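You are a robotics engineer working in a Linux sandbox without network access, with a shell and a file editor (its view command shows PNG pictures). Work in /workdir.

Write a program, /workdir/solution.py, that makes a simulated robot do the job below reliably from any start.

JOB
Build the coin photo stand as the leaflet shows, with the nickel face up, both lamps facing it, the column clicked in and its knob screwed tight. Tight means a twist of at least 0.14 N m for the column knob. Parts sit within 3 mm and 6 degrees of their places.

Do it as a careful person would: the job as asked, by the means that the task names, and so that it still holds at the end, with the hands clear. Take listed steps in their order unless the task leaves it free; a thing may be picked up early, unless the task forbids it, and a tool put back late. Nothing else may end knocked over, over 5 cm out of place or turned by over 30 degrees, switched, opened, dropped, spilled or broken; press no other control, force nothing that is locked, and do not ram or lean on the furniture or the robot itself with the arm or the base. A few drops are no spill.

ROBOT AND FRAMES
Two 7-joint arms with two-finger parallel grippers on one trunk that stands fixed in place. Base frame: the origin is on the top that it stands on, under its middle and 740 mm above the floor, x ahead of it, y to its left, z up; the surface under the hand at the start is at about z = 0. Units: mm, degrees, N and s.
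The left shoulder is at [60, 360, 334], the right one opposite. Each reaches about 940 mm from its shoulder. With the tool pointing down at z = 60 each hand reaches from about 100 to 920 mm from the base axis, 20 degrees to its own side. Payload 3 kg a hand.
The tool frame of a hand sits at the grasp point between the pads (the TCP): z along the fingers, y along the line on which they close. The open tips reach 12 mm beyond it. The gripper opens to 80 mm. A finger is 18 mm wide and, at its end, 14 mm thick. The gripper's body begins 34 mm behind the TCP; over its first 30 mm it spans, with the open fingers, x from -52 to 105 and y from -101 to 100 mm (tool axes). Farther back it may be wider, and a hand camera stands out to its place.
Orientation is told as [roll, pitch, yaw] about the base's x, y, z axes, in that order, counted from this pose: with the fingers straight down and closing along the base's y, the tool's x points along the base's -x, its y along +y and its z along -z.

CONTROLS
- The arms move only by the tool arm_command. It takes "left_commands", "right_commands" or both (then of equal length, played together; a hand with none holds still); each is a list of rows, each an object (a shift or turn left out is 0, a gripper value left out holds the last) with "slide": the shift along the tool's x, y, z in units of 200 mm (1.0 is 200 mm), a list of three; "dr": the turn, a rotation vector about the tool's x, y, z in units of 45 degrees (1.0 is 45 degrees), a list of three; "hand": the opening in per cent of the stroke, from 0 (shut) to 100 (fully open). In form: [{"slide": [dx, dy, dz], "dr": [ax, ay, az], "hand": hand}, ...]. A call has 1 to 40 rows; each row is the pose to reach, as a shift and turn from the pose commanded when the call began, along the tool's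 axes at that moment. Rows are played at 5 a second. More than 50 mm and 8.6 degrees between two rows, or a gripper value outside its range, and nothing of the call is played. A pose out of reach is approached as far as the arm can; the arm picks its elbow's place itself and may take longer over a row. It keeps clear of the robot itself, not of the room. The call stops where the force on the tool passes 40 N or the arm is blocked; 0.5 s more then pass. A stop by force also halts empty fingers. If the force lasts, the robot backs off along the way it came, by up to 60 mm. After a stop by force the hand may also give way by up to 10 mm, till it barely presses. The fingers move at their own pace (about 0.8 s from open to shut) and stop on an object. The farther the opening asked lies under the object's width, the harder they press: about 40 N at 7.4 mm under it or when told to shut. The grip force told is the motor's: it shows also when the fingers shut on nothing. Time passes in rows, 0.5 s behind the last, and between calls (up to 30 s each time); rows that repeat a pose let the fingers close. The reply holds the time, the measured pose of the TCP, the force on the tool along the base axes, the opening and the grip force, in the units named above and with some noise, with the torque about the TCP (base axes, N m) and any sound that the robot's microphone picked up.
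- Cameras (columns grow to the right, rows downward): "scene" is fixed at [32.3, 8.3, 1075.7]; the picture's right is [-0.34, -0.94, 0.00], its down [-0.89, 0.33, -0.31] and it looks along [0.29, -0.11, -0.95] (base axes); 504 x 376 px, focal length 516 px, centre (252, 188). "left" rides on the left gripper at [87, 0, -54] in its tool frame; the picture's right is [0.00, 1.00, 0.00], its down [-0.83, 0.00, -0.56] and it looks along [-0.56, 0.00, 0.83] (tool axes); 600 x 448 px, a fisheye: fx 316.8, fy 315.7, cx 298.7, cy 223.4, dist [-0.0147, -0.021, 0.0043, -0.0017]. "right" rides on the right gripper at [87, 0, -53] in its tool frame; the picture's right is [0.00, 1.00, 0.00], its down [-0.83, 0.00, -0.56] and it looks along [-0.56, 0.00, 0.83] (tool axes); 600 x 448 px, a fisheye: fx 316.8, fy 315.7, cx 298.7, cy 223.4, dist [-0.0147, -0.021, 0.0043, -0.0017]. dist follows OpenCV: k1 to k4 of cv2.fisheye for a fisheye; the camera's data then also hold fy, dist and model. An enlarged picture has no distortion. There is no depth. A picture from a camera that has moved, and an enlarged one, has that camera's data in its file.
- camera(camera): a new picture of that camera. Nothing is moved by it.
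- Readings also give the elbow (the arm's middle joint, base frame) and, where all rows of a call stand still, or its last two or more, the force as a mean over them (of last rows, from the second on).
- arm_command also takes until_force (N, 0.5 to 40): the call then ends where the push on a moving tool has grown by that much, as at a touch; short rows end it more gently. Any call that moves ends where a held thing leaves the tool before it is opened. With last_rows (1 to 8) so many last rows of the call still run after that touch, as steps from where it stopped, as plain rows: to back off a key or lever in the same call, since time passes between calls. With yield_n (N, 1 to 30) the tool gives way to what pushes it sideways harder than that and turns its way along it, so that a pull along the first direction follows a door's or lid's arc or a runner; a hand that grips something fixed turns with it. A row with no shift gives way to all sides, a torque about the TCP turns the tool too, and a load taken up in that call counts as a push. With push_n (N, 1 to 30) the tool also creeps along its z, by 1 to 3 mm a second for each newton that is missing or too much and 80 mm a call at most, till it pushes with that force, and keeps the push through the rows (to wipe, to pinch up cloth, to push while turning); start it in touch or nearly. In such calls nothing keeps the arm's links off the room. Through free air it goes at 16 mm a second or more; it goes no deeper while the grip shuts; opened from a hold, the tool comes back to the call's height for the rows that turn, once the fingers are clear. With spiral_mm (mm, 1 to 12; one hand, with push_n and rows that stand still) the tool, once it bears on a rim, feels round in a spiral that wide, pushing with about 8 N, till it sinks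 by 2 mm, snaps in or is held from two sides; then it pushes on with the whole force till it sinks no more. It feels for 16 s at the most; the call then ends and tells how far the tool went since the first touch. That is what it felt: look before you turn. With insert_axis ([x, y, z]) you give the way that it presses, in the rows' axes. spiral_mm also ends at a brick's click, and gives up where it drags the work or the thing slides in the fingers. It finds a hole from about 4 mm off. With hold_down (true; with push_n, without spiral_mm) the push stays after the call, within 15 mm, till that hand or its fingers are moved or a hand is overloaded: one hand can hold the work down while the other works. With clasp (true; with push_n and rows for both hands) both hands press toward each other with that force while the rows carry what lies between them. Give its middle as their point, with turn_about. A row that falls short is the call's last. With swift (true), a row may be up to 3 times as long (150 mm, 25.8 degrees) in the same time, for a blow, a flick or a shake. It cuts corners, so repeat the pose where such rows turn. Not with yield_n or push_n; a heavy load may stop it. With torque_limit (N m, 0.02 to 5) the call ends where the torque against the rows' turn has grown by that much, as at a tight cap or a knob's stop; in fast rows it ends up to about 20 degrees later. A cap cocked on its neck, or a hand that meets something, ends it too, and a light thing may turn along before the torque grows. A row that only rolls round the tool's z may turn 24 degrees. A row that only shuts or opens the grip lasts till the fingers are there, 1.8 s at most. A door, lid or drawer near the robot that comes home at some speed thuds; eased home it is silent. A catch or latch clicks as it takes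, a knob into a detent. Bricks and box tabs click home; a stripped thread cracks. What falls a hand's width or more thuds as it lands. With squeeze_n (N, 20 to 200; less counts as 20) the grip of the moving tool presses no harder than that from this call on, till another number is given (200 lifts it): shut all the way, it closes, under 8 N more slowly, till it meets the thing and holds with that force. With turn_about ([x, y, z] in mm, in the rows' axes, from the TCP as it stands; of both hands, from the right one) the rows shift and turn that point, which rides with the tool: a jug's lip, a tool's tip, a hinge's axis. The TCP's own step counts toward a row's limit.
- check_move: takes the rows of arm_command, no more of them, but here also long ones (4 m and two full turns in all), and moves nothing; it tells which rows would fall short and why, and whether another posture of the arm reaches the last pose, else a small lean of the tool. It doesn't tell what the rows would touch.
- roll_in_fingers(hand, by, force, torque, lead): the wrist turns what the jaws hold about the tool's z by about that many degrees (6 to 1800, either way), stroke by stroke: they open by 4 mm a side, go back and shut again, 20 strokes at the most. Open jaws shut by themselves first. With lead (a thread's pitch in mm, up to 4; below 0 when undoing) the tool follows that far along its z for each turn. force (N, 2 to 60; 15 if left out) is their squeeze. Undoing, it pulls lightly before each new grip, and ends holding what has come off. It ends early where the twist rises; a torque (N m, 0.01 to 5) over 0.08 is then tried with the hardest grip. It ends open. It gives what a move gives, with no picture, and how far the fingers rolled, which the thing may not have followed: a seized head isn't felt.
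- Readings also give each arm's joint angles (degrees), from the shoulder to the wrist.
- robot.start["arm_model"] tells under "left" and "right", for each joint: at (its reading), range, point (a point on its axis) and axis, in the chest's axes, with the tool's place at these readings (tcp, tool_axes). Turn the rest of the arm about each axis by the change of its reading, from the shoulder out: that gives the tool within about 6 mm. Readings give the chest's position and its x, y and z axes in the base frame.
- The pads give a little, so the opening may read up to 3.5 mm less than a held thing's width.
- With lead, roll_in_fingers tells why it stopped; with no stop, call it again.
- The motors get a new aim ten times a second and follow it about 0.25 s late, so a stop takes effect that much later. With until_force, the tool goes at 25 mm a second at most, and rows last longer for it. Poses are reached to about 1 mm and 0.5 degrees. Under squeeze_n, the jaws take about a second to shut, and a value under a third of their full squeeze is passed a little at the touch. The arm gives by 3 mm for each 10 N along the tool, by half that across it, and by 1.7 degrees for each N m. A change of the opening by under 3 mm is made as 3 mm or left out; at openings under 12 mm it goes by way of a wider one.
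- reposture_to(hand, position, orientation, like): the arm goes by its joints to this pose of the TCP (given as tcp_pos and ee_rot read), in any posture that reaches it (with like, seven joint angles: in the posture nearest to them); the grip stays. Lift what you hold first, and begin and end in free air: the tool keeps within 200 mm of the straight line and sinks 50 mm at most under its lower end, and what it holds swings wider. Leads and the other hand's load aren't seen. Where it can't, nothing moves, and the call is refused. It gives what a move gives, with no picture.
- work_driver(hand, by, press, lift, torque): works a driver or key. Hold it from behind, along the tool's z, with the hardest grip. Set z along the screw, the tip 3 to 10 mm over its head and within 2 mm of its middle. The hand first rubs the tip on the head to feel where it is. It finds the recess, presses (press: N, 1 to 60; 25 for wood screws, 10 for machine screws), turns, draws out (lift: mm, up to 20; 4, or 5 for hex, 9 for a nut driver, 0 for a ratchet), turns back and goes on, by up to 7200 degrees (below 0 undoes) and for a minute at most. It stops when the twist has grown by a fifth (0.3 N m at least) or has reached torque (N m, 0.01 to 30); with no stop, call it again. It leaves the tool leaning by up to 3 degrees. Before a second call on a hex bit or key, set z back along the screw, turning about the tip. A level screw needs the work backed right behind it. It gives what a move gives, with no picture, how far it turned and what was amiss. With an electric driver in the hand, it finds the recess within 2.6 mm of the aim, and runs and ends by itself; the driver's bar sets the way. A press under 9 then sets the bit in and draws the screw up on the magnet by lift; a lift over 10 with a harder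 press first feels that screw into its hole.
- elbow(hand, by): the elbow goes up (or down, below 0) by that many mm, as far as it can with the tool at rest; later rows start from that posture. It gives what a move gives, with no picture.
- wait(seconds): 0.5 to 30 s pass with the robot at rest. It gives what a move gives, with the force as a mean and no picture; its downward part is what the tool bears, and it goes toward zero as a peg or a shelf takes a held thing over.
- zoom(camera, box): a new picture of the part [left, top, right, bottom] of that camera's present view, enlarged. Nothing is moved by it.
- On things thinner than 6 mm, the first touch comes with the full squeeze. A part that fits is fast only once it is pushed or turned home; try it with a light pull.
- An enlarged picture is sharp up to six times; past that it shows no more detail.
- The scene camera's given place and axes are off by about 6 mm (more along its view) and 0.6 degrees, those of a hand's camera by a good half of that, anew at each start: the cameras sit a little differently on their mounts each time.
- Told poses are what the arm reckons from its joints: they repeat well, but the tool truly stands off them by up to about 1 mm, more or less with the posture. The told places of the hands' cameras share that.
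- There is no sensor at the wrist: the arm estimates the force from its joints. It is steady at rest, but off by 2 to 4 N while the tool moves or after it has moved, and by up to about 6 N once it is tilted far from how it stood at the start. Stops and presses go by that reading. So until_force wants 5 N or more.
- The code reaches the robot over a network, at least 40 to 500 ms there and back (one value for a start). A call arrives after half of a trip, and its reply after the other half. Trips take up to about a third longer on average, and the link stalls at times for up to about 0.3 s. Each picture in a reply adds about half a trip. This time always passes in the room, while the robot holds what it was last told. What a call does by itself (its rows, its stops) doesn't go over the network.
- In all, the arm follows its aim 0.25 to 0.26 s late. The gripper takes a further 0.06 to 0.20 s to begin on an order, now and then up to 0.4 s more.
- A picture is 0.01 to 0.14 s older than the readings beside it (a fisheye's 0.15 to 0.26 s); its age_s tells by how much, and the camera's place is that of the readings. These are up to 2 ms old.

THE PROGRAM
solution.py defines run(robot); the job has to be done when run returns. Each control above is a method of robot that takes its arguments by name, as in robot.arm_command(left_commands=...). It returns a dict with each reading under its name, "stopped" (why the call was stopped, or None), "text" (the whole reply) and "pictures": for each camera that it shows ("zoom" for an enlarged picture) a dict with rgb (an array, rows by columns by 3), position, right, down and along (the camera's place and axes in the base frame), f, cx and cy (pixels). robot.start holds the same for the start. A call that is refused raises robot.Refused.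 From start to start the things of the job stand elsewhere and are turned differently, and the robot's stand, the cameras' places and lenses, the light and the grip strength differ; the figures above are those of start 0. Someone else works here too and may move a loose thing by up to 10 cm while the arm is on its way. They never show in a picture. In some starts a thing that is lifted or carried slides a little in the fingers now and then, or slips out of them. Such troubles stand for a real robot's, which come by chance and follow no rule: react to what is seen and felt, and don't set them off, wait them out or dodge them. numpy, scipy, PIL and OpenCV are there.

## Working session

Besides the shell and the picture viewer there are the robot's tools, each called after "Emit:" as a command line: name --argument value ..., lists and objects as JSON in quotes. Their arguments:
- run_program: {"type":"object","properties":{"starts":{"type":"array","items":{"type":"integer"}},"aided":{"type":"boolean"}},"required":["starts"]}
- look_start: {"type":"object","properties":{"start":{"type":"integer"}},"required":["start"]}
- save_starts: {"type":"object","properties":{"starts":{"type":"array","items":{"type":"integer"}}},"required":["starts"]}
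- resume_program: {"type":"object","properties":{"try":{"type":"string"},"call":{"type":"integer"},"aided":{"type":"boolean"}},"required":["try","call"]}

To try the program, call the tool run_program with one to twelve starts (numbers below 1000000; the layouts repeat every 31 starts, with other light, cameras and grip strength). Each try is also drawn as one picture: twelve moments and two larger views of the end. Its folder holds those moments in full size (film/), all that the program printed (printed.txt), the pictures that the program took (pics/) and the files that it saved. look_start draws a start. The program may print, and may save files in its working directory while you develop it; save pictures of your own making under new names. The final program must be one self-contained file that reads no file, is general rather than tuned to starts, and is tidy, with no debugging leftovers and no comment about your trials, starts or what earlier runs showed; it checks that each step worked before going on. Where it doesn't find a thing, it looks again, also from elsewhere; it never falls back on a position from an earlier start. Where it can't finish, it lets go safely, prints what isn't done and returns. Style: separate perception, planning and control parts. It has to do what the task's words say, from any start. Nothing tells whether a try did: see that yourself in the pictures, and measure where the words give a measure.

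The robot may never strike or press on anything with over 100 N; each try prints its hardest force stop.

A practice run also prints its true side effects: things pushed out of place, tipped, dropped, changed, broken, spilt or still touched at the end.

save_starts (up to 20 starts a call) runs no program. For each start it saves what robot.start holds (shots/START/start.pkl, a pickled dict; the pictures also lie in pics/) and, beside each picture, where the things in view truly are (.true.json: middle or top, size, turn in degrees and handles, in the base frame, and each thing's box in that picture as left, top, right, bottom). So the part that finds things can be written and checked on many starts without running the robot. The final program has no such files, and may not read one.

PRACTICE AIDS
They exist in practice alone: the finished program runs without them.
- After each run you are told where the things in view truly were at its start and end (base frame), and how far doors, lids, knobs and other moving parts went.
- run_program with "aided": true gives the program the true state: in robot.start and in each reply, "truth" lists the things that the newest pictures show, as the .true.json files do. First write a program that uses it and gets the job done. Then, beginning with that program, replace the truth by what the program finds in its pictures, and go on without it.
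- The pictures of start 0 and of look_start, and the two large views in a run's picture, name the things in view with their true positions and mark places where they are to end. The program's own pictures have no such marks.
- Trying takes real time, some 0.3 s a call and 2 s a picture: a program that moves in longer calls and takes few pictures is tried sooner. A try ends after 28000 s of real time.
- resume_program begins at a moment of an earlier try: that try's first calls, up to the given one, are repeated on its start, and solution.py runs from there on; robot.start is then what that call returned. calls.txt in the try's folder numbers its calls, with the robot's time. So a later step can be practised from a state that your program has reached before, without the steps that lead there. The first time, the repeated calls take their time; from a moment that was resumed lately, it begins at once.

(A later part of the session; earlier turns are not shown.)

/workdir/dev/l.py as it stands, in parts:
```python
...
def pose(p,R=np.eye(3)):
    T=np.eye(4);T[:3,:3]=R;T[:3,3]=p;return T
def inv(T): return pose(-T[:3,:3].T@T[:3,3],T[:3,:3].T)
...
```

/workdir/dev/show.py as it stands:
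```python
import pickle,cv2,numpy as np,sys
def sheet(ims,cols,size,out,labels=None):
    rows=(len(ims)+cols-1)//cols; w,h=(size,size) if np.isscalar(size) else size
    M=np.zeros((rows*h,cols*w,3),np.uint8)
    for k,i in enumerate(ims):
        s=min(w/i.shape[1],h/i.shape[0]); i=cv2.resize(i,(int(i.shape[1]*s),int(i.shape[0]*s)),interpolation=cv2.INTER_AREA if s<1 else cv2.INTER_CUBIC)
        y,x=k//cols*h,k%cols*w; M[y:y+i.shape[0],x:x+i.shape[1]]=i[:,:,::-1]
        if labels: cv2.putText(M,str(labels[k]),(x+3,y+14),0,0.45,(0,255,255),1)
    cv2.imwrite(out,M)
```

Emit:
run_program --starts '[0,1,2,3,4,5,6,8,9,10,12,13]'

```text
start 0: the program ran to its end; ended at 38 s after 34 calls; force stops 0; side effects: none; picture: runs/008_start0/film.png
truly, at the start (base frame, mm): photo stand base middle [362.0, -76.0, 20.0], turned -87.0 degrees; coin stage middle [228.0, 153.0, 18.0], turned 175.0 degrees; nickel capsule middle [299.0, 314.0, 9.0], turned -93.0 degrees; diffuser tube middle [404.0, 166.0, 28.0], turned -100.0 degrees; plug-in lamp middle [228.0, 292.0, 44.0], turned 4.0 degrees; plug-in lamp middle [493.0, 266.0, 18.0], turned -126.0 degrees; height spacer middle [431.0, -261.0, 46.0], turned -142.0 degrees; camera arm middle [238.0, -264.0, 18.0], turned -75.0 degrees; macro camera middle [326.0, -432.0, 49.0], turned 90.0 degrees; square column middle [386.0, -262.0, 80.0], turned -89.0 degrees; column knob middle [258.0, -388.0, 18.0], turned -123.0 degrees; photo stand leaflet middle [609.0, 52.0, 133.0], turned -98.0 degrees; camera parts board middle [318.0, -329.0, 14.0], turned -89.0 degrees; stage parts board middle [335.0, 195.0, 11.0], turned -90.0 degrees
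truly, at the end (base frame, mm): photo stand base middle [362.0, -76.0, 20.0], turned -87.0 degrees; coin stage middle [228.0, 153.0, 18.0], turned 175.0 degrees; nickel capsule middle [299.0, 314.0, 9.0], turned -93.0 degrees; diffuser tube middle [404.0, 166.0, 28.0], turned -100.0 degrees; plug-in lamp middle [228.0, 292.0, 44.0], turned 4.0 degrees; plug-in lamp middle [493.0, 266.0, 18.0], turned -126.0 degrees; height spacer middle [431.0, -261.0, 46.0], turned -142.0 degrees; camera arm middle [238.0, -264.0, 18.0], turned -75.0 degrees; macro camera middle [326.0, -432.0, 49.0], turned 90.0 degrees; square column middle [386.0, -262.0, 80.0], turned -89.0 degrees; column knob middle [258.0, -388.0, 18.0], turned -123.0 degrees; camera parts board middle [318.0, -329.0, 14.0], turned -89.0 degrees

start 1: the program ran to its end; ended at 35 s after 34 calls; force stops 1, the hardest at 216 N; side effects: none; picture: runs/008_start1/film.png
truly, at the start (base frame, mm): photo stand base middle [301.0, 36.0, 20.0], turned 121.0 degrees; coin stage middle [288.0, 214.0, 18.0], turned 144.0 degrees; nickel capsule middle [260.0, 371.0, 13.0], turned -147.0 degrees; diffuser tube middle [381.0, 258.0, 28.0], turned 14.0 degrees; plug-in lamp middle [206.0, 303.0, 36.0], turned 176.0 degrees; plug-in lamp middle [501.0, 402.0, 8.0], turned 110.0 degrees; height spacer middle [522.0, -289.0, 16.0], turned -90.0 degrees; camera arm middle [333.0, -170.0, 18.0], turned 9.0 degrees; macro camera middle [335.0, -325.0, 49.0], turned 41.0 degrees; square column middle [405.0, -155.0, 80.0], turned -90.0 degrees; column knob middle [259.0, -321.0, 18.0], turned -178.0 degrees; camera parts board middle [335.0, -220.0, 14.0], turned -90.0 degrees; photo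 stand leaflet middle [620.0, 0.0, 133.0], turned -83.0 degrees; stage parts board middle [335.0, 295.0, 11.0], turned -90.0 degrees
truly, at the end (base frame, mm): photo stand base middle [301.0, 36.0, 20.0], turned 121.0 degrees; coin stage middle [288.0, 214.0, 18.0], turned 144.0 degrees; nickel capsule middle [260.0, 371.0, 13.0], turned -147.0 degrees; diffuser tube middle [381.0, 258.0, 28.0], turned 14.0 degrees; plug-in lamp middle [206.0, 303.0, 36.0], turned 176.0 degrees; plug-in lamp middle [501.0, 402.0, 8.0], turned 110.0 degrees; height spacer middle [522.0, -289.0, 16.0], turned -90.0 degrees; camera arm middle [333.0, -170.0, 18.0], turned 9.0 degrees; macro camera middle [335.0, -325.0, 49.0], turned 41.0 degrees; square column middle [405.0, -155.0, 80.0], turned -90.0 degrees; column knob middle [259.0, -321.0, 18.0], turned -178.0 degrees; stage parts board middle [335.0, 295.0, 11.0], turned -90.0 degrees

start 2: the program ran to its end; ended at 50 s after 34 calls; force stops 1, the hardest at 88 N; side effects: none; picture: runs/008_start2/film.png
truly, at the start (base frame, mm): photo stand base middle [318.0, 35.0, 20.0], turned 38.0 degrees; coin stage middle [286.0, 270.0, 18.0], turned -85.0 degrees; nickel capsule middle [231.0, 353.0, 13.0], turned 71.0 degrees; diffuser tube middle [353.0, 241.0, 28.0], turned 89.0 degrees; plug-in lamp middle [233.0, 470.0, 18.0], turned 178.0 degrees; plug-in lamp middle [440.0, 408.0, 36.0], turned -179.0 degrees; height spacer middle [273.0, -168.0, 46.0], turned -157.0 degrees; camera arm middle [327.0, -201.0, 18.0], turned -2.0 degrees; macro camera middle [349.0, -301.0, 49.0], turned -1.0 degrees; square column middle [404.0, -169.0, 80.0], turned -92.0 degrees; column knob middle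 [219.0, -227.0, 18.0], turned -116.0 degrees; photo stand leaflet middle [573.0, -17.0, 133.0], turned -89.0 degrees; stage parts board middle [335.0, 295.0, 11.0], turned -90.0 degrees; camera parts board middle [331.0, -231.0, 14.0], turned -92.0 degrees
truly, at the end (base frame, mm): photo stand base middle [318.0, 35.0, 20.0], turned 38.0 degrees; coin stage middle [286.0, 270.0, 18.0], turned -85.0 degrees; nickel capsule middle [231.0, 353.0, 13.0], turned 71.0 degrees; diffuser tube middle [353.0, 241.0, 28.0], turned 89.0 degrees; plug-in lamp middle [233.0, 470.0, 18.0], turned 178.0 degrees; plug-in lamp middle [440.0, 408.0, 36.0], turned -179.0 degrees; height spacer middle [273.0, -168.0, 46.0], turned -157.0 degrees; camera arm middle [327.0, -201.0, 18.0], turned -2.0 degrees; macro camera middle [349.0, -301.0, 49.0], turned -1.0 degrees; square column middle [404.0, -169.0, 80.0], turned -92.0 degrees; column knob middle [219.0, -227.0, 18.0], turned -116.0 degrees; stage parts board middle [335.0, 295.0, 11.0], turned -90.0 degrees; camera parts board middle [331.0, -231.0, 14.0], turned -92.0 degrees

start 3: the program ran to its end; ended at 38 s after 34 calls; force stops 0; side effects: none; picture: runs/008_start3/film.png
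truly, at the start (base frame, mm): photo stand base middle [290.0, -156.0, 20.0], turned 94.0 degrees; coin stage middle [303.0, 33.0, 18.0], turned 150.0 degrees; nickel capsule middle [207.0, 229.0, 5.0], turned -112.0 degrees; diffuser tube middle [402.0, 49.0, 28.0], turned -63.0 degrees; plug-in lamp middle [311.0, 183.0, 44.0], turned -84.0 degrees; plug-in lamp middle [508.0, 175.0, 18.0], turned 176.0 degrees; height spacer middle [320.0, -522.0, 46.0], turned 28.0 degrees; camera arm middle [320.0, -328.0, 18.0], turned -124.0 degrees; macro camera middle [514.0, -430.0, 19.0], turned 115.0 degrees; square column middle [405.0, -355.0, 80.0], turned -90.0 degrees; column knob middle [232.0, -497.0, 18.0], turned -12.0 degrees; photo stand leaflet middle [616.0, -95.0, 133.0], turned -101.0 degrees; camera parts board middle [335.0, -420.0, 14.0], turned -90.0 degrees; stage parts board middle [335.0, 95.0, 11.0], turned -90.0 degrees
truly, at the end (base frame, mm): photo stand base middle [290.0, -156.0, 20.0], turned 94.0 degrees; coin stage middle [303.0, 33.0, 18.0], turned 150.0 degrees; nickel capsule middle [207.0, 229.0, 5.0], turned -112.0 degrees; diffuser tube middle [402.0, 49.0, 28.0], turned -63.0 degrees; plug-in lamp middle [311.0, 183.0, 44.0], turned -84.0 degrees; plug-in lamp middle [508.0, 175.0, 18.0], turned 176.0 degrees; height spacer middle [320.0, -522.0, 46.0], turned 28.0 degrees; camera arm middle [320.0, -328.0, 18.0], turned -124.0 degrees; macro camera middle [514.0, -430.0, 19.0], turned 115.0 degrees; square column middle [405.0, -355.0, 80.0], turned -90.0 degrees; column knob middle [232.0, -497.0, 18.0], turned -12.0 degrees; camera parts board middle [335.0, -420.0, 14.0], turned -90.0 degrees; teal club t-shirt middle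 [449.0, 625.0, 2.0], its own corners (two of the hem, then the upper outer ends) [[189.0, 443.0, 2.0], [189.0, 807.0, 3.0], [576.0, 900.0, 3.0], [576.0, 351.0, 3.0]], the middle of its top edge [673.0, 625.0, 2.0], 100% lying open

start 4: the program ran to its end; ended at 47 s after 34 calls; force stops 0; side effects: none; picture: runs/008_start4/film.png
truly, at the start (base frame, mm): photo stand base middle [365.0, -139.0, 20.0], turned -95.0 degrees; coin stage middle [275.0, 40.0, 18.0], turned -90.0 degrees; nickel capsule middle [202.0, 227.0, 5.0], turned -147.0 degrees; diffuser tube middle [350.0, 24.0, 28.0], turned -146.0 degrees; plug-in lamp middle [339.0, 258.0, 8.0], turned -40.0 degrees; plug-in lamp middle [427.0, 147.0, 44.0], turned -178.0 degrees; height spacer middle [264.0, -316.0, 46.0], turned -173.0 degrees; camera arm middle [205.0, -335.0, 16.0], turned 4.0 degrees; macro camera middle [355.0, -445.0, 49.0], turned 6.0 degrees; square column middle [405.0, -355.0, 80.0], turned -90.0 degrees; column knob middle [284.0, -510.0, 18.0], turned -13.0 degrees; photo stand leaflet middle [612.0, -205.0, 133.0], turned -78.0 degrees; camera parts board middle [335.0, -420.0, 14.0], turned -90.0 degrees; stage parts board middle [335.0, 95.0, 11.0], turned -90.0 degrees
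truly, at the end (base frame, mm): photo stand base middle [365.0, -139.0, 20.0], turned -95.0 degrees; coin stage middle [275.0, 40.0, 18.0], turned -90.0 degrees; nickel capsule middle [202.0, 227.0, 5.0], turned -147.0 degrees; diffuser tube middle [350.0, 24.0, 28.0], turned -146.0 degrees; plug-in lamp middle [339.0, 258.0, 8.0], turned -40.0 degrees; plug-in lamp middle [427.0, 147.0, 44.0], turned -178.0 degrees; height spacer middle [264.0, -316.0, 46.0], turned -173.0 degrees; camera arm middle [205.0, -335.0, 16.0], turned 4.0 degrees; macro camera middle [355.0, -445.0, 49.0], turned 6.0 degrees; square column middle [405.0, -355.0, 80.0], turned -90.0 degrees; column knob middle [284.0, -510.0, 18.0], turned -13.0 degrees; camera parts board middle [335.0, -420.0, 14.0], turned -90.0 degrees; teal club t-shirt middle [449.0, 625.0, 2.0], its own corners (two of the hem, then the upper outer ends) [[189.0, 443.0, 2.0], [189.0, 807.0, 3.0], [576.0, 900.0, 3.0], [576.0, 351.0, 3.0]], the middle of its top edge [673.0, 625.0, 2.0], 100% lying open; photo stand leaflet middle [612.0, -205.0, 133.0], turned -78.0 degrees

start 5: the program ran to its end; ended at 38 s after 34 calls; force stops 1, the hardest at 154 N; side effects: none; picture: runs/008_start5/film.png
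truly, at the start (base frame, mm): photo stand base middle [378.0, 44.0, 20.0], turned -92.0 degrees; coin stage middle [268.0, 280.0, 18.0], turned 84.0 degrees; nickel capsule middle [261.0, 438.0, 5.0], turned 32.0 degrees; diffuser tube middle [343.0, 261.0, 28.0], turned -19.0 degrees; plug-in lamp middle [227.0, 356.0, 44.0], turned -53.0 degrees; plug-in lamp middle [440.0, 283.0, 44.0], turned -83.0 degrees; height spacer middle [326.0, -133.0, 46.0], turned 0.0 degrees; camera arm middle [214.0, -140.0, 18.0], turned -89.0 degrees; macro camera middle [523.0, -325.0, 19.0], turned 118.0 degrees; square column middle [406.0, -155.0, 80.0], turned -90.0 degrees; column knob middle [156.0, -246.0, 10.0], turned -58.0 degrees; photo stand leaflet middle [583.0, 75.0, 133.0], turned -90.0 degrees; camera parts board middle [336.0, -220.0, 14.0], turned -90.0 degrees; stage parts board middle [335.0, 295.0, 11.0], turned -90.0 degrees
truly, at the end (base frame, mm): photo stand base middle [378.0, 44.0, 20.0], turned -92.0 degrees; coin stage middle [268.0, 280.0, 18.0], turned 84.0 degrees; nickel capsule middle [261.0, 438.0, 5.0], turned 32.0 degrees; diffuser tube middle [343.0, 261.0, 28.0], turned -19.0 degrees; plug-in lamp middle [227.0, 356.0, 44.0], turned -53.0 degrees; plug-in lamp middle [440.0, 283.0, 44.0], turned -83.0 degrees; height spacer middle [326.0, -133.0, 46.0], turned 0.0 degrees; camera arm middle [214.0, -140.0, 18.0], turned -89.0 degrees; macro camera middle [523.0, -325.0, 19.0], turned 118.0 degrees; square column middle [406.0, -155.0, 80.0], turned -90.0 degrees; column knob middle [156.0, -246.0, 10.0], turned -58.0 degrees; stage parts board middle [335.0, 295.0, 11.0], turned -90.0 degrees

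start 6: the program ran to its end; ended at 39 s after 34 calls; force stops 0; side effects: none; picture: runs/008_start6/film.png
truly, at the start (base frame, mm): photo stand base middle [304.0, -153.0, 20.0], turned 160.0 degrees; coin stage middle [250.0, 12.0, 18.0], turned -44.0 degrees; nickel capsule middle [221.0, 149.0, 11.0], turned -37.0 degrees; diffuser tube middle [349.0, 87.0, 28.0], turned 140.0 degrees; plug-in lamp middle [277.0, 240.0, 36.0], turned -146.0 degrees; plug-in lamp middle [518.0, 132.0, 18.0], turned 151.0 degrees; height spacer middle [455.0, -278.0, 16.0], turned -46.0 degrees; camera arm middle [297.0, -354.0, 18.0], turned 60.0 degrees; macro camera middle [329.0, -500.0, 49.0], turned 20.0 degrees; square column middle [412.0, -375.0, 80.0], turned -93.0 degrees; column knob middle [211.0, -479.0, 17.0], turned 62.0 degrees; photo stand leaflet middle [627.0, -149.0, 133.0], turned -77.0 degrees; camera parts board middle [339.0, -437.0, 14.0], turned -93.0 degrees; stage parts board middle [335.0, 95.0, 11.0], turned -90.0 degrees
truly, at the end (base frame, mm): photo stand base middle [304.0, -153.0, 20.0], turned 160.0 degrees; coin stage middle [250.0, 12.0, 18.0], turned -44.0 degrees; nickel capsule middle [221.0, 149.0, 11.0], turned -37.0 degrees; diffuser tube middle [349.0, 87.0, 28.0], turned 140.0 degrees; plug-in lamp middle [277.0, 240.0, 36.0], turned -146.0 degrees; plug-in lamp middle [518.0, 132.0, 18.0], turned 151.0 degrees; height spacer middle [455.0, -278.0, 16.0], turned -46.0 degrees; camera arm middle [297.0, -354.0, 18.0], turned 60.0 degrees; macro camera middle [329.0, -500.0, 49.0], turned 20.0 degrees; square column middle [412.0, -375.0, 80.0], turned -93.0 degrees; column knob middle [211.0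, -479.0, 17.0], turned 62.0 degrees; camera parts board middle [339.0, -437.0, 14.0], turned -93.0 degrees; teal club t-shirt middle [449.0, 625.0, 2.0], its own corners (two of the hem, then the upper outer ends) [[189.0, 443.0, 2.0], [189.0, 807.0, 3.0], [576.0, 900.0, 3.0], [576.0, 351.0, 3.0]], the middle of its top edge [673.0, 625.0, 2.0], 100% lying open

start 8: the program ran to its end; ended at 36 s after 34 calls; force stops 1, the hardest at 85 N; side effects: none; picture: runs/008_start8/film.png
truly, at the start (base frame, mm): photo stand base middle [320.0, 67.0, 20.0], turned -175.0 degrees; coin stage middle [236.0, 221.0, 18.0], turned 59.0 degrees; nickel capsule middle [243.0, 315.0, 13.0], turned 45.0 degrees; diffuser tube middle [356.0, 277.0, 28.0], turned -169.0 degrees; plug-in lamp middle [261.0, 419.0, 36.0], turned 3.0 degrees; plug-in lamp middle [310.0, 192.0, 44.0], turned 154.0 degrees; height spacer middle [160.0, -81.0, 38.0], turned 180.0 degrees; camera arm middle [318.0, -130.0, 18.0], turned 177.0 degrees; macro camera middle [349.0, -308.0, 49.0], turned 60.0 degrees; square column middle [405.0, -155.0, 80.0], turned -90.0 degrees; column knob middle [242.0, -308.0, 18.0], turned -14.0 degrees; photo stand leaflet middle [628.0, 51.0, 133.0], turned -83.0 degrees; stage parts board middle [335.0, 295.0, 11.0], turned -90.0 degrees; camera parts board middle [335.0, -220.0, 14.0], turned -90.0 degrees
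truly, at the end (base frame, mm): photo stand base middle [320.0, 67.0, 20.0], turned -175.0 degrees; coin stage middle [236.0, 221.0, 18.0], turned 59.0 degrees; nickel capsule middle [243.0, 315.0, 13.0], turned 45.0 degrees; diffuser tube middle [356.0, 277.0, 28.0], turned -169.0 degrees; plug-in lamp middle [261.0, 419.0, 36.0], turned 3.0 degrees; plug-in lamp middle [310.0, 192.0, 44.0], turned 154.0 degrees; height spacer middle [160.0, -81.0, 38.0], turned 180.0 degrees; camera arm middle [318.0, -130.0, 18.0], turned 177.0 degrees; macro camera middle [349.0, -308.0, 49.0], turned 60.0 degrees; square column middle [405.0, -155.0, 80.0], turned -90.0 degrees; column knob middle [242.0, -308.0, 18.0], turned -14.0 degrees; stage parts board middle [335.0, 295.0, 11.0], turned -90.0 degrees

start 9: the program ran to its end; ended at 40 s after 34 calls; force stops 1, the hardest at 89 N; side effects: none; picture: runs/008_start9/film.png
truly, at the start (base frame, mm): photo stand base middle [356.0, 47.0, 20.0], turned 72.0 degrees; coin stage middle [278.0, 264.0, 18.0], turned -48.0 degrees; nickel capsule middle [217.0, 383.0, 10.0], turned 44.0 degrees; diffuser tube middle [363.0, 246.0, 28.0], turned -173.0 degrees; plug-in lamp middle [319.0, 453.0, 8.0], turned -161.0 degrees; plug-in lamp middle [382.0, 367.0, 44.0], turned -10.0 degrees; height spacer middle [499.0, -232.0, 16.0], turned 16.0 degrees; camera arm middle [330.0, -190.0, 18.0], turned 0.0 degrees; macro camera middle [408.0, -319.0, 49.0], turned 11.0 degrees; square column middle [405.0, -155.0, 80.0], turned -90.0 degrees; column knob middle [232.0, -242.0, 18.0], turned -2.0 degrees; photo stand leaflet middle [622.0, 2.0, 133.0], turned -82.0 degrees; camera parts board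 middle [335.0, -220.0, 14.0], turned -90.0 degrees; stage parts board middle [335.0, 295.0, 11.0], turned -90.0 degrees
truly, at the end (base frame, mm): photo stand base middle [356.0, 47.0, 20.0], turned 72.0 degrees; coin stage middle [278.0, 264.0, 18.0], turned -48.0 degrees; nickel capsule middle [217.0, 383.0, 10.0], turned 44.0 degrees; diffuser tube middle [363.0, 246.0, 28.0], turned -173.0 degrees; plug-in lamp middle [319.0, 453.0, 8.0], turned -161.0 degrees; plug-in lamp middle [382.0, 367.0, 44.0], turned -10.0 degrees; height spacer middle [499.0, -232.0, 16.0], turned 16.0 degrees; camera arm middle [330.0, -190.0, 18.0], turned 0.0 degrees; macro camera middle [408.0, -319.0, 49.0], turned 11.0 degrees; square column middle [405.0, -155.0, 80.0], turned -90.0 degrees; column knob middle [232.0, -242.0, 18.0], turned -2.0 degrees; stage parts board middle [335.0, 295.0, 11.0], turned -90.0 degrees

start 10: the program ran to its end; ended at 35 s after 34 calls; force stops 0; side effects: none; picture: runs/008_start10/film.png
truly, at the start (base frame, mm): photo stand base middle [273.0, -163.0, 20.0], turned -85.0 degrees; coin stage middle [246.0, 70.0, 18.0], turned -54.0 degrees; nickel capsule middle [320.0, 230.0, 5.0], turned -79.0 degrees; diffuser tube middle [347.0, 33.0, 28.0], turned 79.0 degrees; plug-in lamp middle [208.0, 196.0, 36.0], turned -10.0 degrees; plug-in lamp middle [506.0, 140.0, 8.0], turned -109.0 degrees; height spacer middle [504.0, -442.0, 16.0], turned 0.0 degrees; camera arm middle [321.0, -426.0, 18.0], turned 11.0 degrees; macro camera middle [354.0, -534.0, 49.0], turned 122.0 degrees; square column middle [388.0, -377.0, 80.0], turned -79.0 degrees; column knob middle [225.0, -525.0, 18.0], turned -96.0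 degrees; photo stand leaflet middle [624.0, -150.0, 133.0], turned -94.0 degrees; camera parts board middle [332.0, -455.0, 14.0], turned -79.0 degrees; stage parts board middle [335.0, 95.0, 11.0], turned -90.0 degrees
truly, at the end (base frame, mm): photo stand base middle [273.0, -163.0, 20.0], turned -85.0 degrees; coin stage middle [246.0, 70.0, 18.0], turned -54.0 degrees; nickel capsule middle [320.0, 230.0, 5.0], turned -79.0 degrees; diffuser tube middle [347.0, 33.0, 28.0], turned 79.0 degrees; plug-in lamp middle [208.0, 196.0, 36.0], turned -10.0 degrees; plug-in lamp middle [506.0, 140.0, 8.0], turned -109.0 degrees; height spacer middle [504.0, -442.0, 16.0], turned 0.0 degrees; camera arm middle [321.0, -426.0, 18.0], turned 11.0 degrees; macro camera middle [354.0, -534.0, 49.0], turned 122.0 degrees; square column middle [388.0, -377.0, 80.0], turned -79.0 degrees; column knob middle [225.0, -525.0, 18.0], turned -96.0 degrees; camera parts board middle [332.0, -455.0, 14.0], turned -79.0 degrees; teal club t-shirt middle [449.0, 625.0, 2.0], its own corners (two of the hem, then the upper outer ends) [[189.0, 443.0, 2.0], [189.0, 807.0, 3.0], [576.0, 900.0, 3.0], [576.0, 351.0, 3.0]], the middle of its top edge [673.0, 625.0, 2.0], 100% lying open

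start 12: the program ran to its end; ended at 36 s after 34 calls; force stops 0; side effects: none; picture: runs/008_start12/film.png
truly, at the start (base frame, mm): photo stand base middle [365.0, -56.0, 20.0], turned -93.0 degrees; coin stage middle [239.0, 131.0, 18.0], turned 44.0 degrees; nickel capsule middle [239.0, 308.0, 10.0], turned -71.0 degrees; diffuser tube middle [330.0, 121.0, 28.0], turned -67.0 degrees; plug-in lamp middle [308.0, 219.0, 44.0], turned -126.0 degrees; plug-in lamp middle [419.0, 212.0, 44.0], turned -146.0 degrees; height spacer middle [279.0, -455.0, 16.0], turned 61.0 degrees; camera arm middle [342.0, -305.0, 18.0], turned 15.0 degrees; macro camera middle [254.0, -275.0, 49.0], turned -3.0 degrees; square column middle [405.0, -230.0, 80.0], turned -88.0 degrees; column knob middle [253.0, -351.0, 18.0], turned 114.0 degrees; photo stand leaflet middle [609.0, -109.0, 133.0], turned -99.0 degrees; stage parts board middle [335.0, 195.0, 11.0], turned -90.0 degrees; camera parts board middle [337.0, -298.0, 14.0], turned -88.0 degrees
truly, at the end (base frame, mm): photo stand base middle [365.0, -56.0, 20.0], turned -93.0 degrees; coin stage middle [239.0, 131.0, 18.0], turned 44.0 degrees; nickel capsule middle [239.0, 308.0, 10.0], turned -71.0 degrees; diffuser tube middle [330.0, 121.0, 28.0], turned -67.0 degrees; plug-in lamp middle [308.0, 219.0, 44.0], turned -126.0 degrees; plug-in lamp middle [419.0, 212.0, 44.0], turned -146.0 degrees; height spacer middle [279.0, -455.0, 16.0], turned 61.0 degrees; camera arm middle [342.0, -305.0, 18.0], turned 15.0 degrees; macro camera middle [254.0, -275.0, 49.0], turned -3.0 degrees; square column middle [405.0, -230.0, 80.0], turned -88.0 degrees; column knob middle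 [253.0, -351.0, 18.0], turned 114.0 degrees; camera parts board middle [337.0, -298.0, 14.0], turned -88.0 degrees

start 13: the program ran to its end; ended at 49 s after 34 calls; force stops 1, the hardest at 120 N; side effects: none; picture: runs/008_start13/film.png
truly, at the start (base frame, mm): photo stand base middle [354.0, 28.0, 20.0], turned 82.0 degrees; coin stage middle [229.0, 267.0, 18.0], turned 84.0 degrees; nickel capsule middle [306.0, 313.0, 13.0], turned 146.0 degrees; diffuser tube middle [343.0, 246.0, 28.0], turned 11.0 degrees; plug-in lamp middle [332.0, 372.0, 44.0], turned 106.0 degrees; plug-in lamp middle [401.0, 367.0, 44.0], turned 72.0 degrees; height spacer middle [313.0, -325.0, 46.0], turned -70.0 degrees; camera arm middle [330.0, -190.0, 18.0], turned 0.0 degrees; macro camera middle [424.0, -277.0, 49.0], turned -89.0 degrees; square column middle [405.0, -155.0, 80.0], turned -90.0 degrees; column knob middle [183.0, -245.0, 10.0], turned 85.0 degrees; photo stand leaflet middle [584.0, 155.0, 133.0], turned -94.0 degrees; camera parts board middle [335.0, -220.0, 14.0], turned -90.0 degrees; stage parts board middle [329.0, 284.0, 11.0], turned -89.0 degrees
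truly, at the end (base frame, mm): photo stand base middle [354.0, 28.0, 20.0], turned 82.0 degrees; coin stage middle [229.0, 267.0, 18.0], turned 84.0 degrees; nickel capsule middle [306.0, 313.0, 13.0], turned 146.0 degrees; diffuser tube middle [343.0, 246.0, 28.0], turned 11.0 degrees; plug-in lamp middle [332.0, 372.0, 44.0], turned 106.0 degrees; plug-in lamp middle [401.0, 367.0, 44.0], turned 72.0 degrees; height spacer middle [313.0, -325.0, 46.0], turned -70.0 degrees; camera arm middle [330.0, -190.0, 18.0], turned 0.0 degrees; macro camera middle [424.0, -277.0, 49.0], turned -89.0 degrees; square column middle [405.0, -155.0, 80.0], turned -90.0 degrees; column knob middle [183.0, -245.0, 10.0], turned 85.0 degrees; stage parts board middle [329.0, 284.0, 11.0], turned -89.0 degrees; photo stand leaflet middle [584.0, 155.0, 133.0], turned -94.0 degrees
```

```bash
cd /workdir; grep -v "^cam\|None" runs/008_start{1,2,5,13}/log.txt | cut -c1-260; grep ^repo runs/008_start1/log.txt | cut -c1-170; cd dev; python3 - <<'E'
from show import *
D=pickle.load(open('../runs/008_start1/data.pkl','rb'))
sheet([d[2]['rgb'] for d in D if d[1]=='wide']+[cv2.imread('../runs/008_start1/film/09_%s'%[f for f in __import__('os').listdir('../runs/008_start1/film') if f.startswith('09')][0][3:])[:,:,::-1]],3,(500,373),'m.png')
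E
```

```text
runs/008_start1/log.txt:repo right [ 393. -510.  320.] err [ -6.6  17.5 -19.9] q [-19. -19.  -1. 139.  -7.  80. -18.] dq [ 2.9 -3.9 -0.6  1.4  1.7 -3.4  1.6] stopped (right hand): the force on the tool passed its limit at 216 N (the readings are from after the
runs/008_start2/log.txt:repo right [ 393. -510.  320.] err [ -7.   17.9 -17. ] q [-19. -19.  -1. 139.  -7.  80. -18.] dq [ 2.5 -3.3 -0.   1.2  1.4 -3.   1.7] stopped (right hand): the force on the tool passed its limit at 88 N (the readings are from after the 
runs/008_start5/log.txt:repo right [ 393. -510.  320.] err [ -7.3  18.  -19.7] q [-19. -19.  -1. 139.  -7.  80. -18.] dq [ 3.1 -3.9 -0.7  1.4  1.6 -3.5  1.7] stopped (right hand): the force on the tool passed its limit at 154 N (the readings are from after the
runs/008_start13/log.txt:repo right [ 393. -510.  320.] err [ -7.3  18.  -16.8] q [-19. -19.  -1. 139.  -7.  80. -18.] dq [ 2.8 -3.3 -0.4  1.3  1.5 -3.1  1.7] stopped (right hand): the force on the tool passed its limit at 120 N (the readings are from after th
repo left [430. 450. 380.] err [ 0.3 -0.1 -0.1] q [-12. -32.  -2. 142.  -1.  69. -13.] dq [ 0.5 -0.3 -0.4  0.2 -0.3 -0.2  0.2] None t 3.9 rt 0.9
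repo right [ 430. -450.  380.] err [-0.1 -0.7 -0.6] q [-12. -32.  -2. 142.  -1.  69. -13.] dq [ 0.6  0.  -0.6 -0.  -0.2  0.1  0.2] None t 5.3 rt 0.7
repo left [393. 430. 320.] err [-0.  -0.3 -0. ] q [ -7. -23.  -3. 142.  -4.  81.  -8.] dq [ 0.2 -0.1 -0.1  0.1 -0.  -0.1  0.1] None t 6.6 rt 0.9
repo left [484. 280. 307.] err [-0.7 -0.2  0.3] q [ 24.   2. -16. 118.   5.  93.   7.] dq [-6.8  0.1  6.9 -0.1 -0.2  0.1  0.3] None t 9.8 rt 1.1
repo left [360. 130. 325.] err [ 0.5 -0.6  0.2] q [ 27. -22.   6. 140.  11.  74.  28.] dq [ 0.5 -0.  -0.3  0.  -0.2 -0.1  0.5] None t 12.7 rt 1.0
repo left [451.   0. 311.] err [-0.1  0.1  0.4] q [ 29.  12.   8. 105.  15.  86.  33.] dq [-0.2 -0.   0.3  0.1 -0.2 -0.1  0.1] None t 16.1 rt 1.1
repo left [430. 450. 380.] err [0.  0.7 0.2] q [-12. -32.  -2. 142.  -1.  69. -13.] dq [ 0.4  0.  -0.6  0.1  0.  -0.2 -0.2] None t 20.0 rt 1.1
repo right [ 393. -510.  320.] err [ -6.6  17.5 -19.9] q [-19. -19.  -1. 139.  -7.  80. -18.] dq [ 2.9 -3.9 -0.6  1.4  1.7 -3.4  1.6] stopped (right hand): the force on t
repo right [ 484. -360.  307.] err [-0.8  0.8  0.1] q [-22.   1.  22. 119.  -0.  93.   0.] dq [ 5.1  0.  -5.1 -0.1  0.2  0.   0.1] None t 24.2 rt 0.9
repo right [ 360. -210.  325.] err [-0.1  0.1 -0.1] q [ 21. -29.   3. 146.   7.  77.  20.] dq [-0.8  0.   0.8 -0.1  0.3  0.1 -0.1] None t 27.5 rt 1.1
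repo right [451. -80. 311.] err [-0.1  0.5  0.4] q [ 19.   5.  12. 114.  13.  86.  27.] dq [ 4.   0.1 -4.1 -0.1  0.1  0.  -0.2] None t 30.9 rt 1.0
repo right [ 430. -450.  380.] err [0.3 0.  0.1] q [-12. -32.  -2. 142.  -1.  69. -13.] dq [ 0.7  0.  -0.6 -0.  -0.3  0.2  0.2] None t 34.7 rt 1.1
```

View /workdir/dev/m.png

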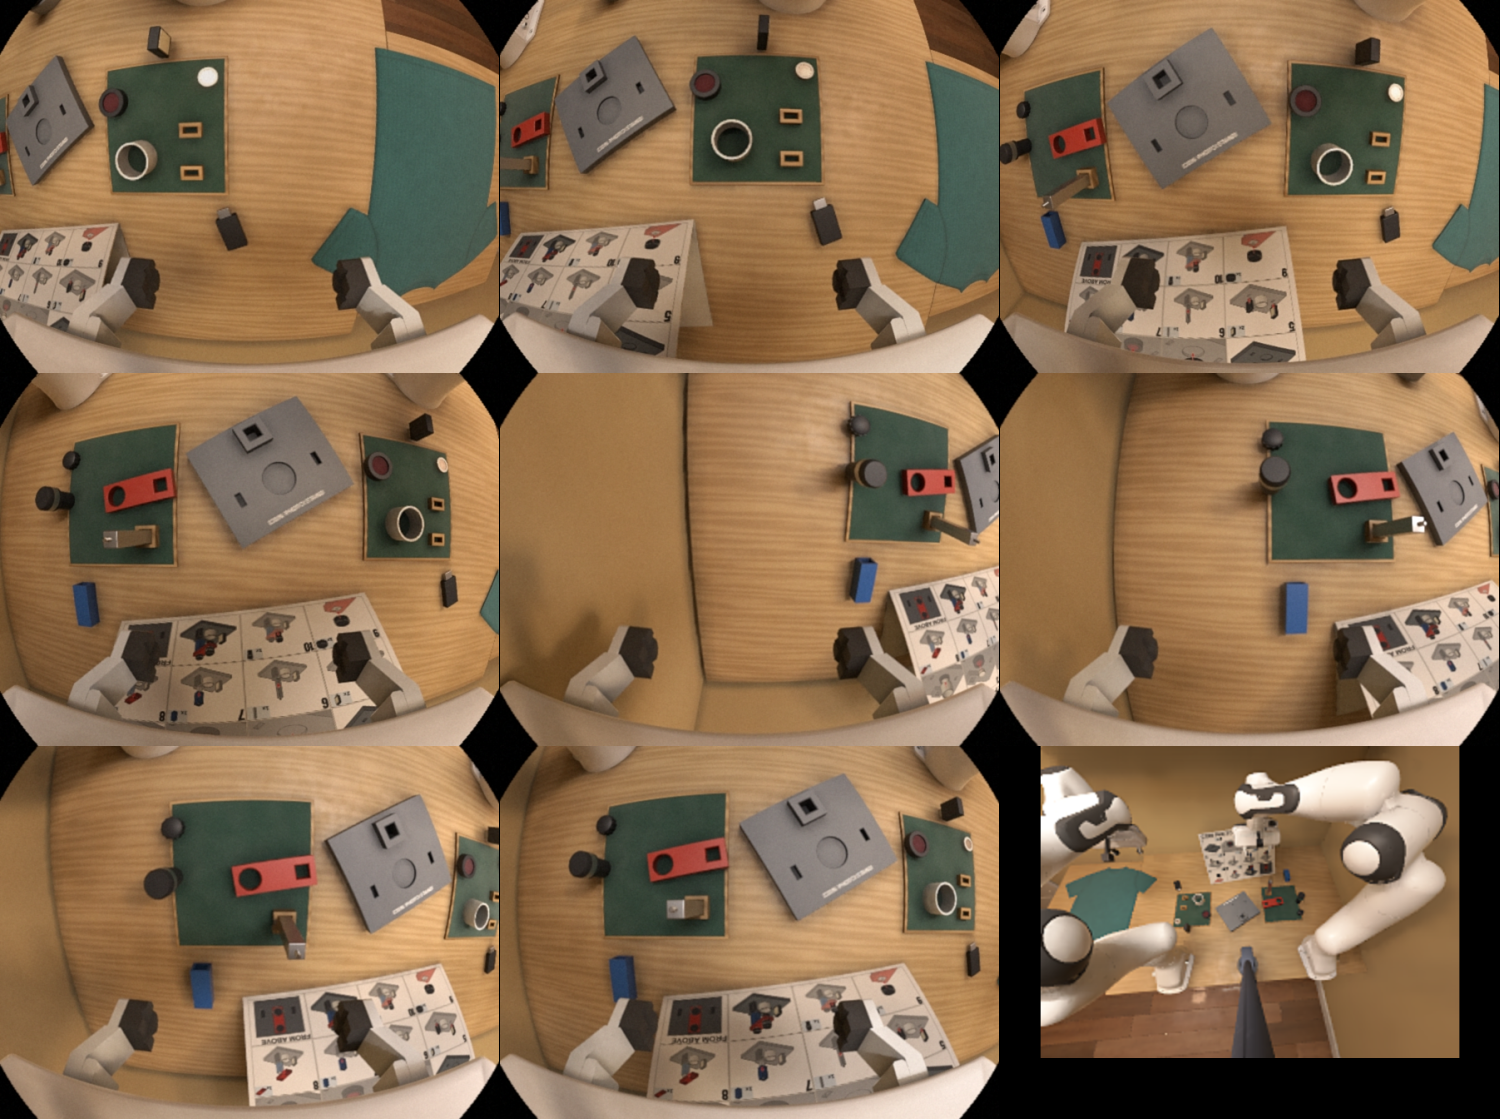

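```bash
cd /workdir; cat > dev/cam0.py <<'E'
import numpy as np,cv2
def proj(p,P):
    q=(P-p['position'])@np.array([p['right'],p['down'],p['along']]).T
    if 'dist' in p:
        r=np.hypot(q[...,0],q[...,1])+1e-9; t=np.arctan2(r,q[...,2]); k=p['dist']; t2=t*t; d=t*(1+t2*(k[0]+t2*(k[1]+t2*(k[2]+t2*k[3]))))/r; d=np.where(t>1.3,1e3,d)
        return p['cx']+p['f']*d*q[...,0],p['cy']+p['fy']*d*q[...,1]
    return p['cx']+p['f']*q[...,0]/q[...,2],p['cy']+p['f']*q[...,1]/q[...,2]
E
cd dev; python3 - <<'E'
from show import *; from cam0 import *
ims=[]
for s,vi in ((1,7),(0,7),(3,7),(2,7),(12,7),(10,7),(1,1),(3,1)):
    D=pickle.load(open(f'../runs/008_start{s}/data.pkl','rb')); p=D[vi][2]
    x,y=np.meshgrid(np.arange(950,50,-2.),np.arange(0,-900,-2.)+(900 if vi==1 else 0),indexing='ij'); u,v=proj(p,np.stack([x,y,0*x],-1))
    o=cv2.remap(p['rgb'],u.astype('f4'),v.astype('f4'),1)
    for k in range(0,450,50):
        cv2.line(o,(k,0),(k,10),(0,255,255)); cv2.putText(o,'%d'%y[0,k],(k+2,30),0,.35,(0,255,255)); cv2.line(o,(k,440),(k,450),(0,255,255)); cv2.line(o,(0,k+25),(10,k+25),(0,255,255)); cv2.putText(o,'%d'%x[k+25,0],(12,k+28),0,.35,(0,255,255))
    ims.append(o)
sheet(ims,4,450,'m.png',[1,0,3,2,12,10,1,3])
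E
```

```text
(no output)
```

View /workdir/dev/m.png

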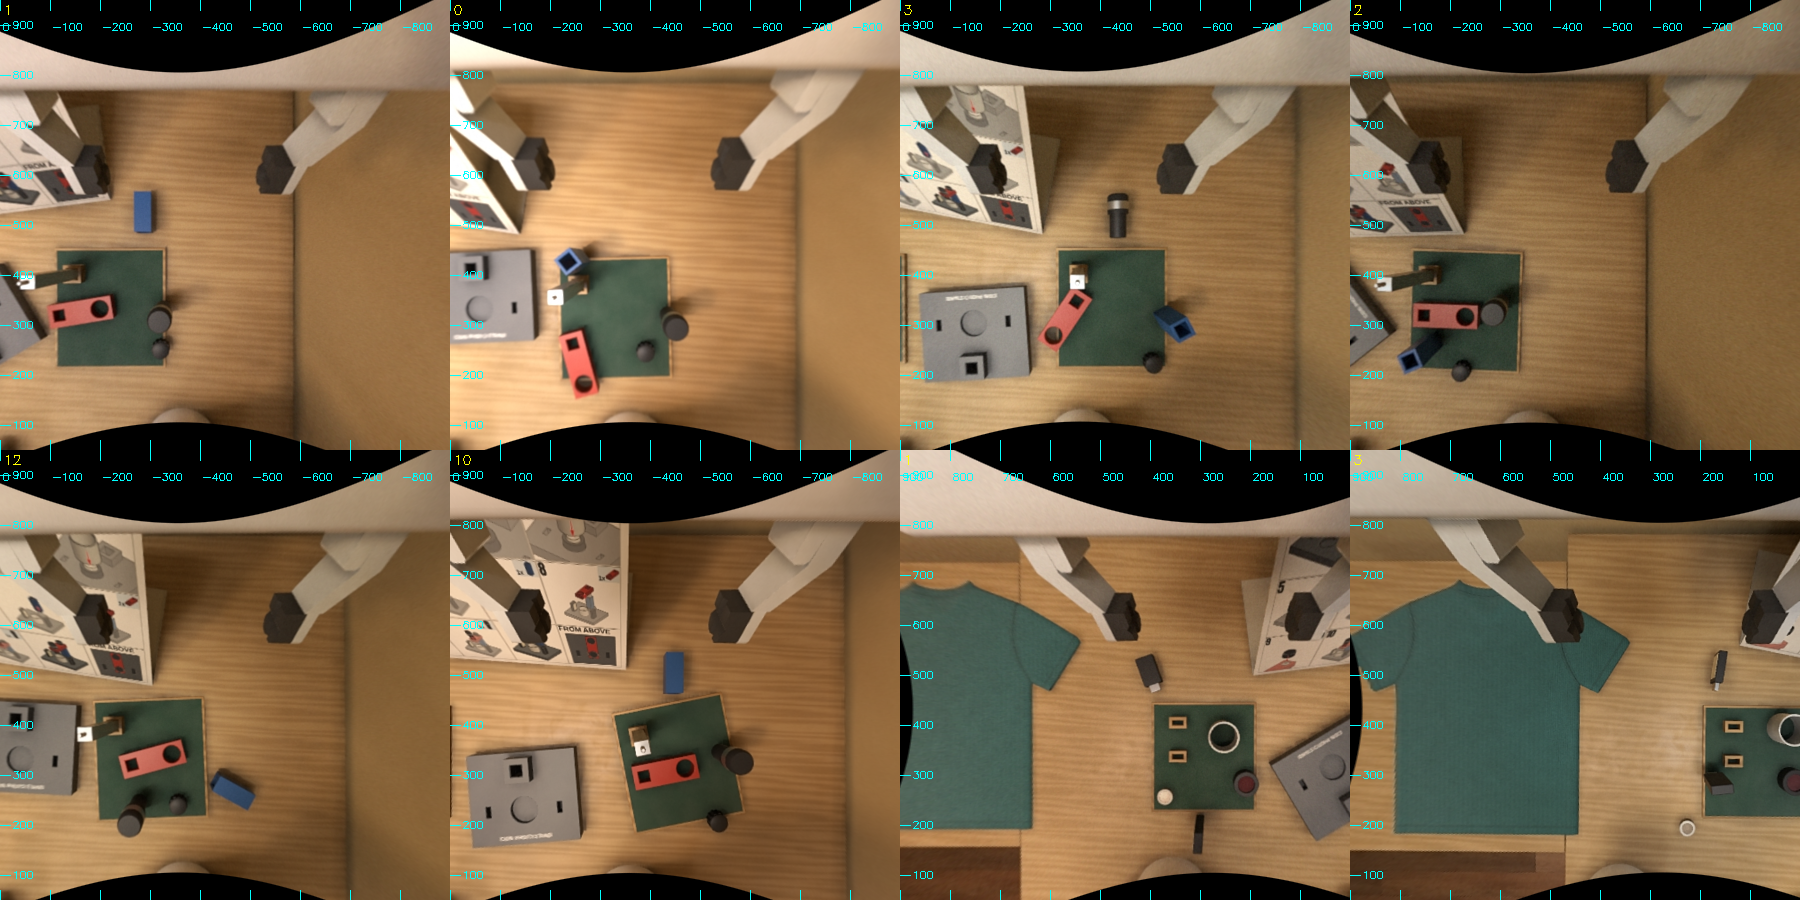

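```bash
cd /workdir/dev; python3 - <<'E'
from show import *
ims=[];lab=[]
for s in (1,0,3):
    for d in pickle.load(open(f'../runs/008_start{s}/data.pkl','rb')):
        if d[1]=='finger' and d[0]=='right' or (d[1]=='finger' and s==1): ims.append(d[2]['rgb']); lab.append(f"{s} {d[0]} f{d[2]['f']} {d[2]['cx']} {d[2]['cy']}")
sheet(ims[:8],4,400,'m.png',lab)
from l import *
for s in (1,0,3):
  for d in pickle.load(open(f'../runs/008_start{s}/data.pkl','rb'))[::3]:
    p=d[2]; C=pose(p['position'],np.array([p['right'],p['down'],p['along']]).T); M=inv(d[3])@C; print(s,d[0],M[:3,3].round(2),Rot.from_matrix(M[:3,:3]).as_euler('xyz',degrees=True).round(2))
E
```

```text
1 left [ 86.75  -0.5  -53.79] [-3.419e+01 -2.000e-02  8.990e+01]
1 left [ 86.86  -0.21 -53.69] [-3.425e+01 -7.000e-02  8.995e+01]
1 right [ 86.34   0.74 -53.99] [-3.427e+01  1.000e-02  8.998e+01]
1 right [ 86.17   0.79 -54.18] [-3.422e+01  1.000e-02  8.996e+01]
0 left [ 86.94  -0.49 -53.61] [-3.416e+01  3.000e-02  8.985e+01]
0 left [ 86.97  -0.11 -53.55] [-3.422e+01  2.000e-02  8.988e+01]
0 right [ 86.47   0.72 -53.9 ] [-3.420e+01  7.000e-02  8.988e+01]
0 right [ 86.15   0.69 -54.39] [-3.417e+01  6.000e-02  8.990e+01]
3 left [ 86.59  -0.3  -53.64] [-34.26  -0.1   89.96]
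3 left [ 86.95  -0.29 -53.64] [-3.427e+01 -5.000e-02  9.002e+01]
3 right [ 86.32   0.19 -54.02] [-3.422e+01 -4.000e-02  8.994e+01]
3 right [ 86.     0.31 -54.17] [-3.434e+01 -4.000e-02  8.995e+01]
```

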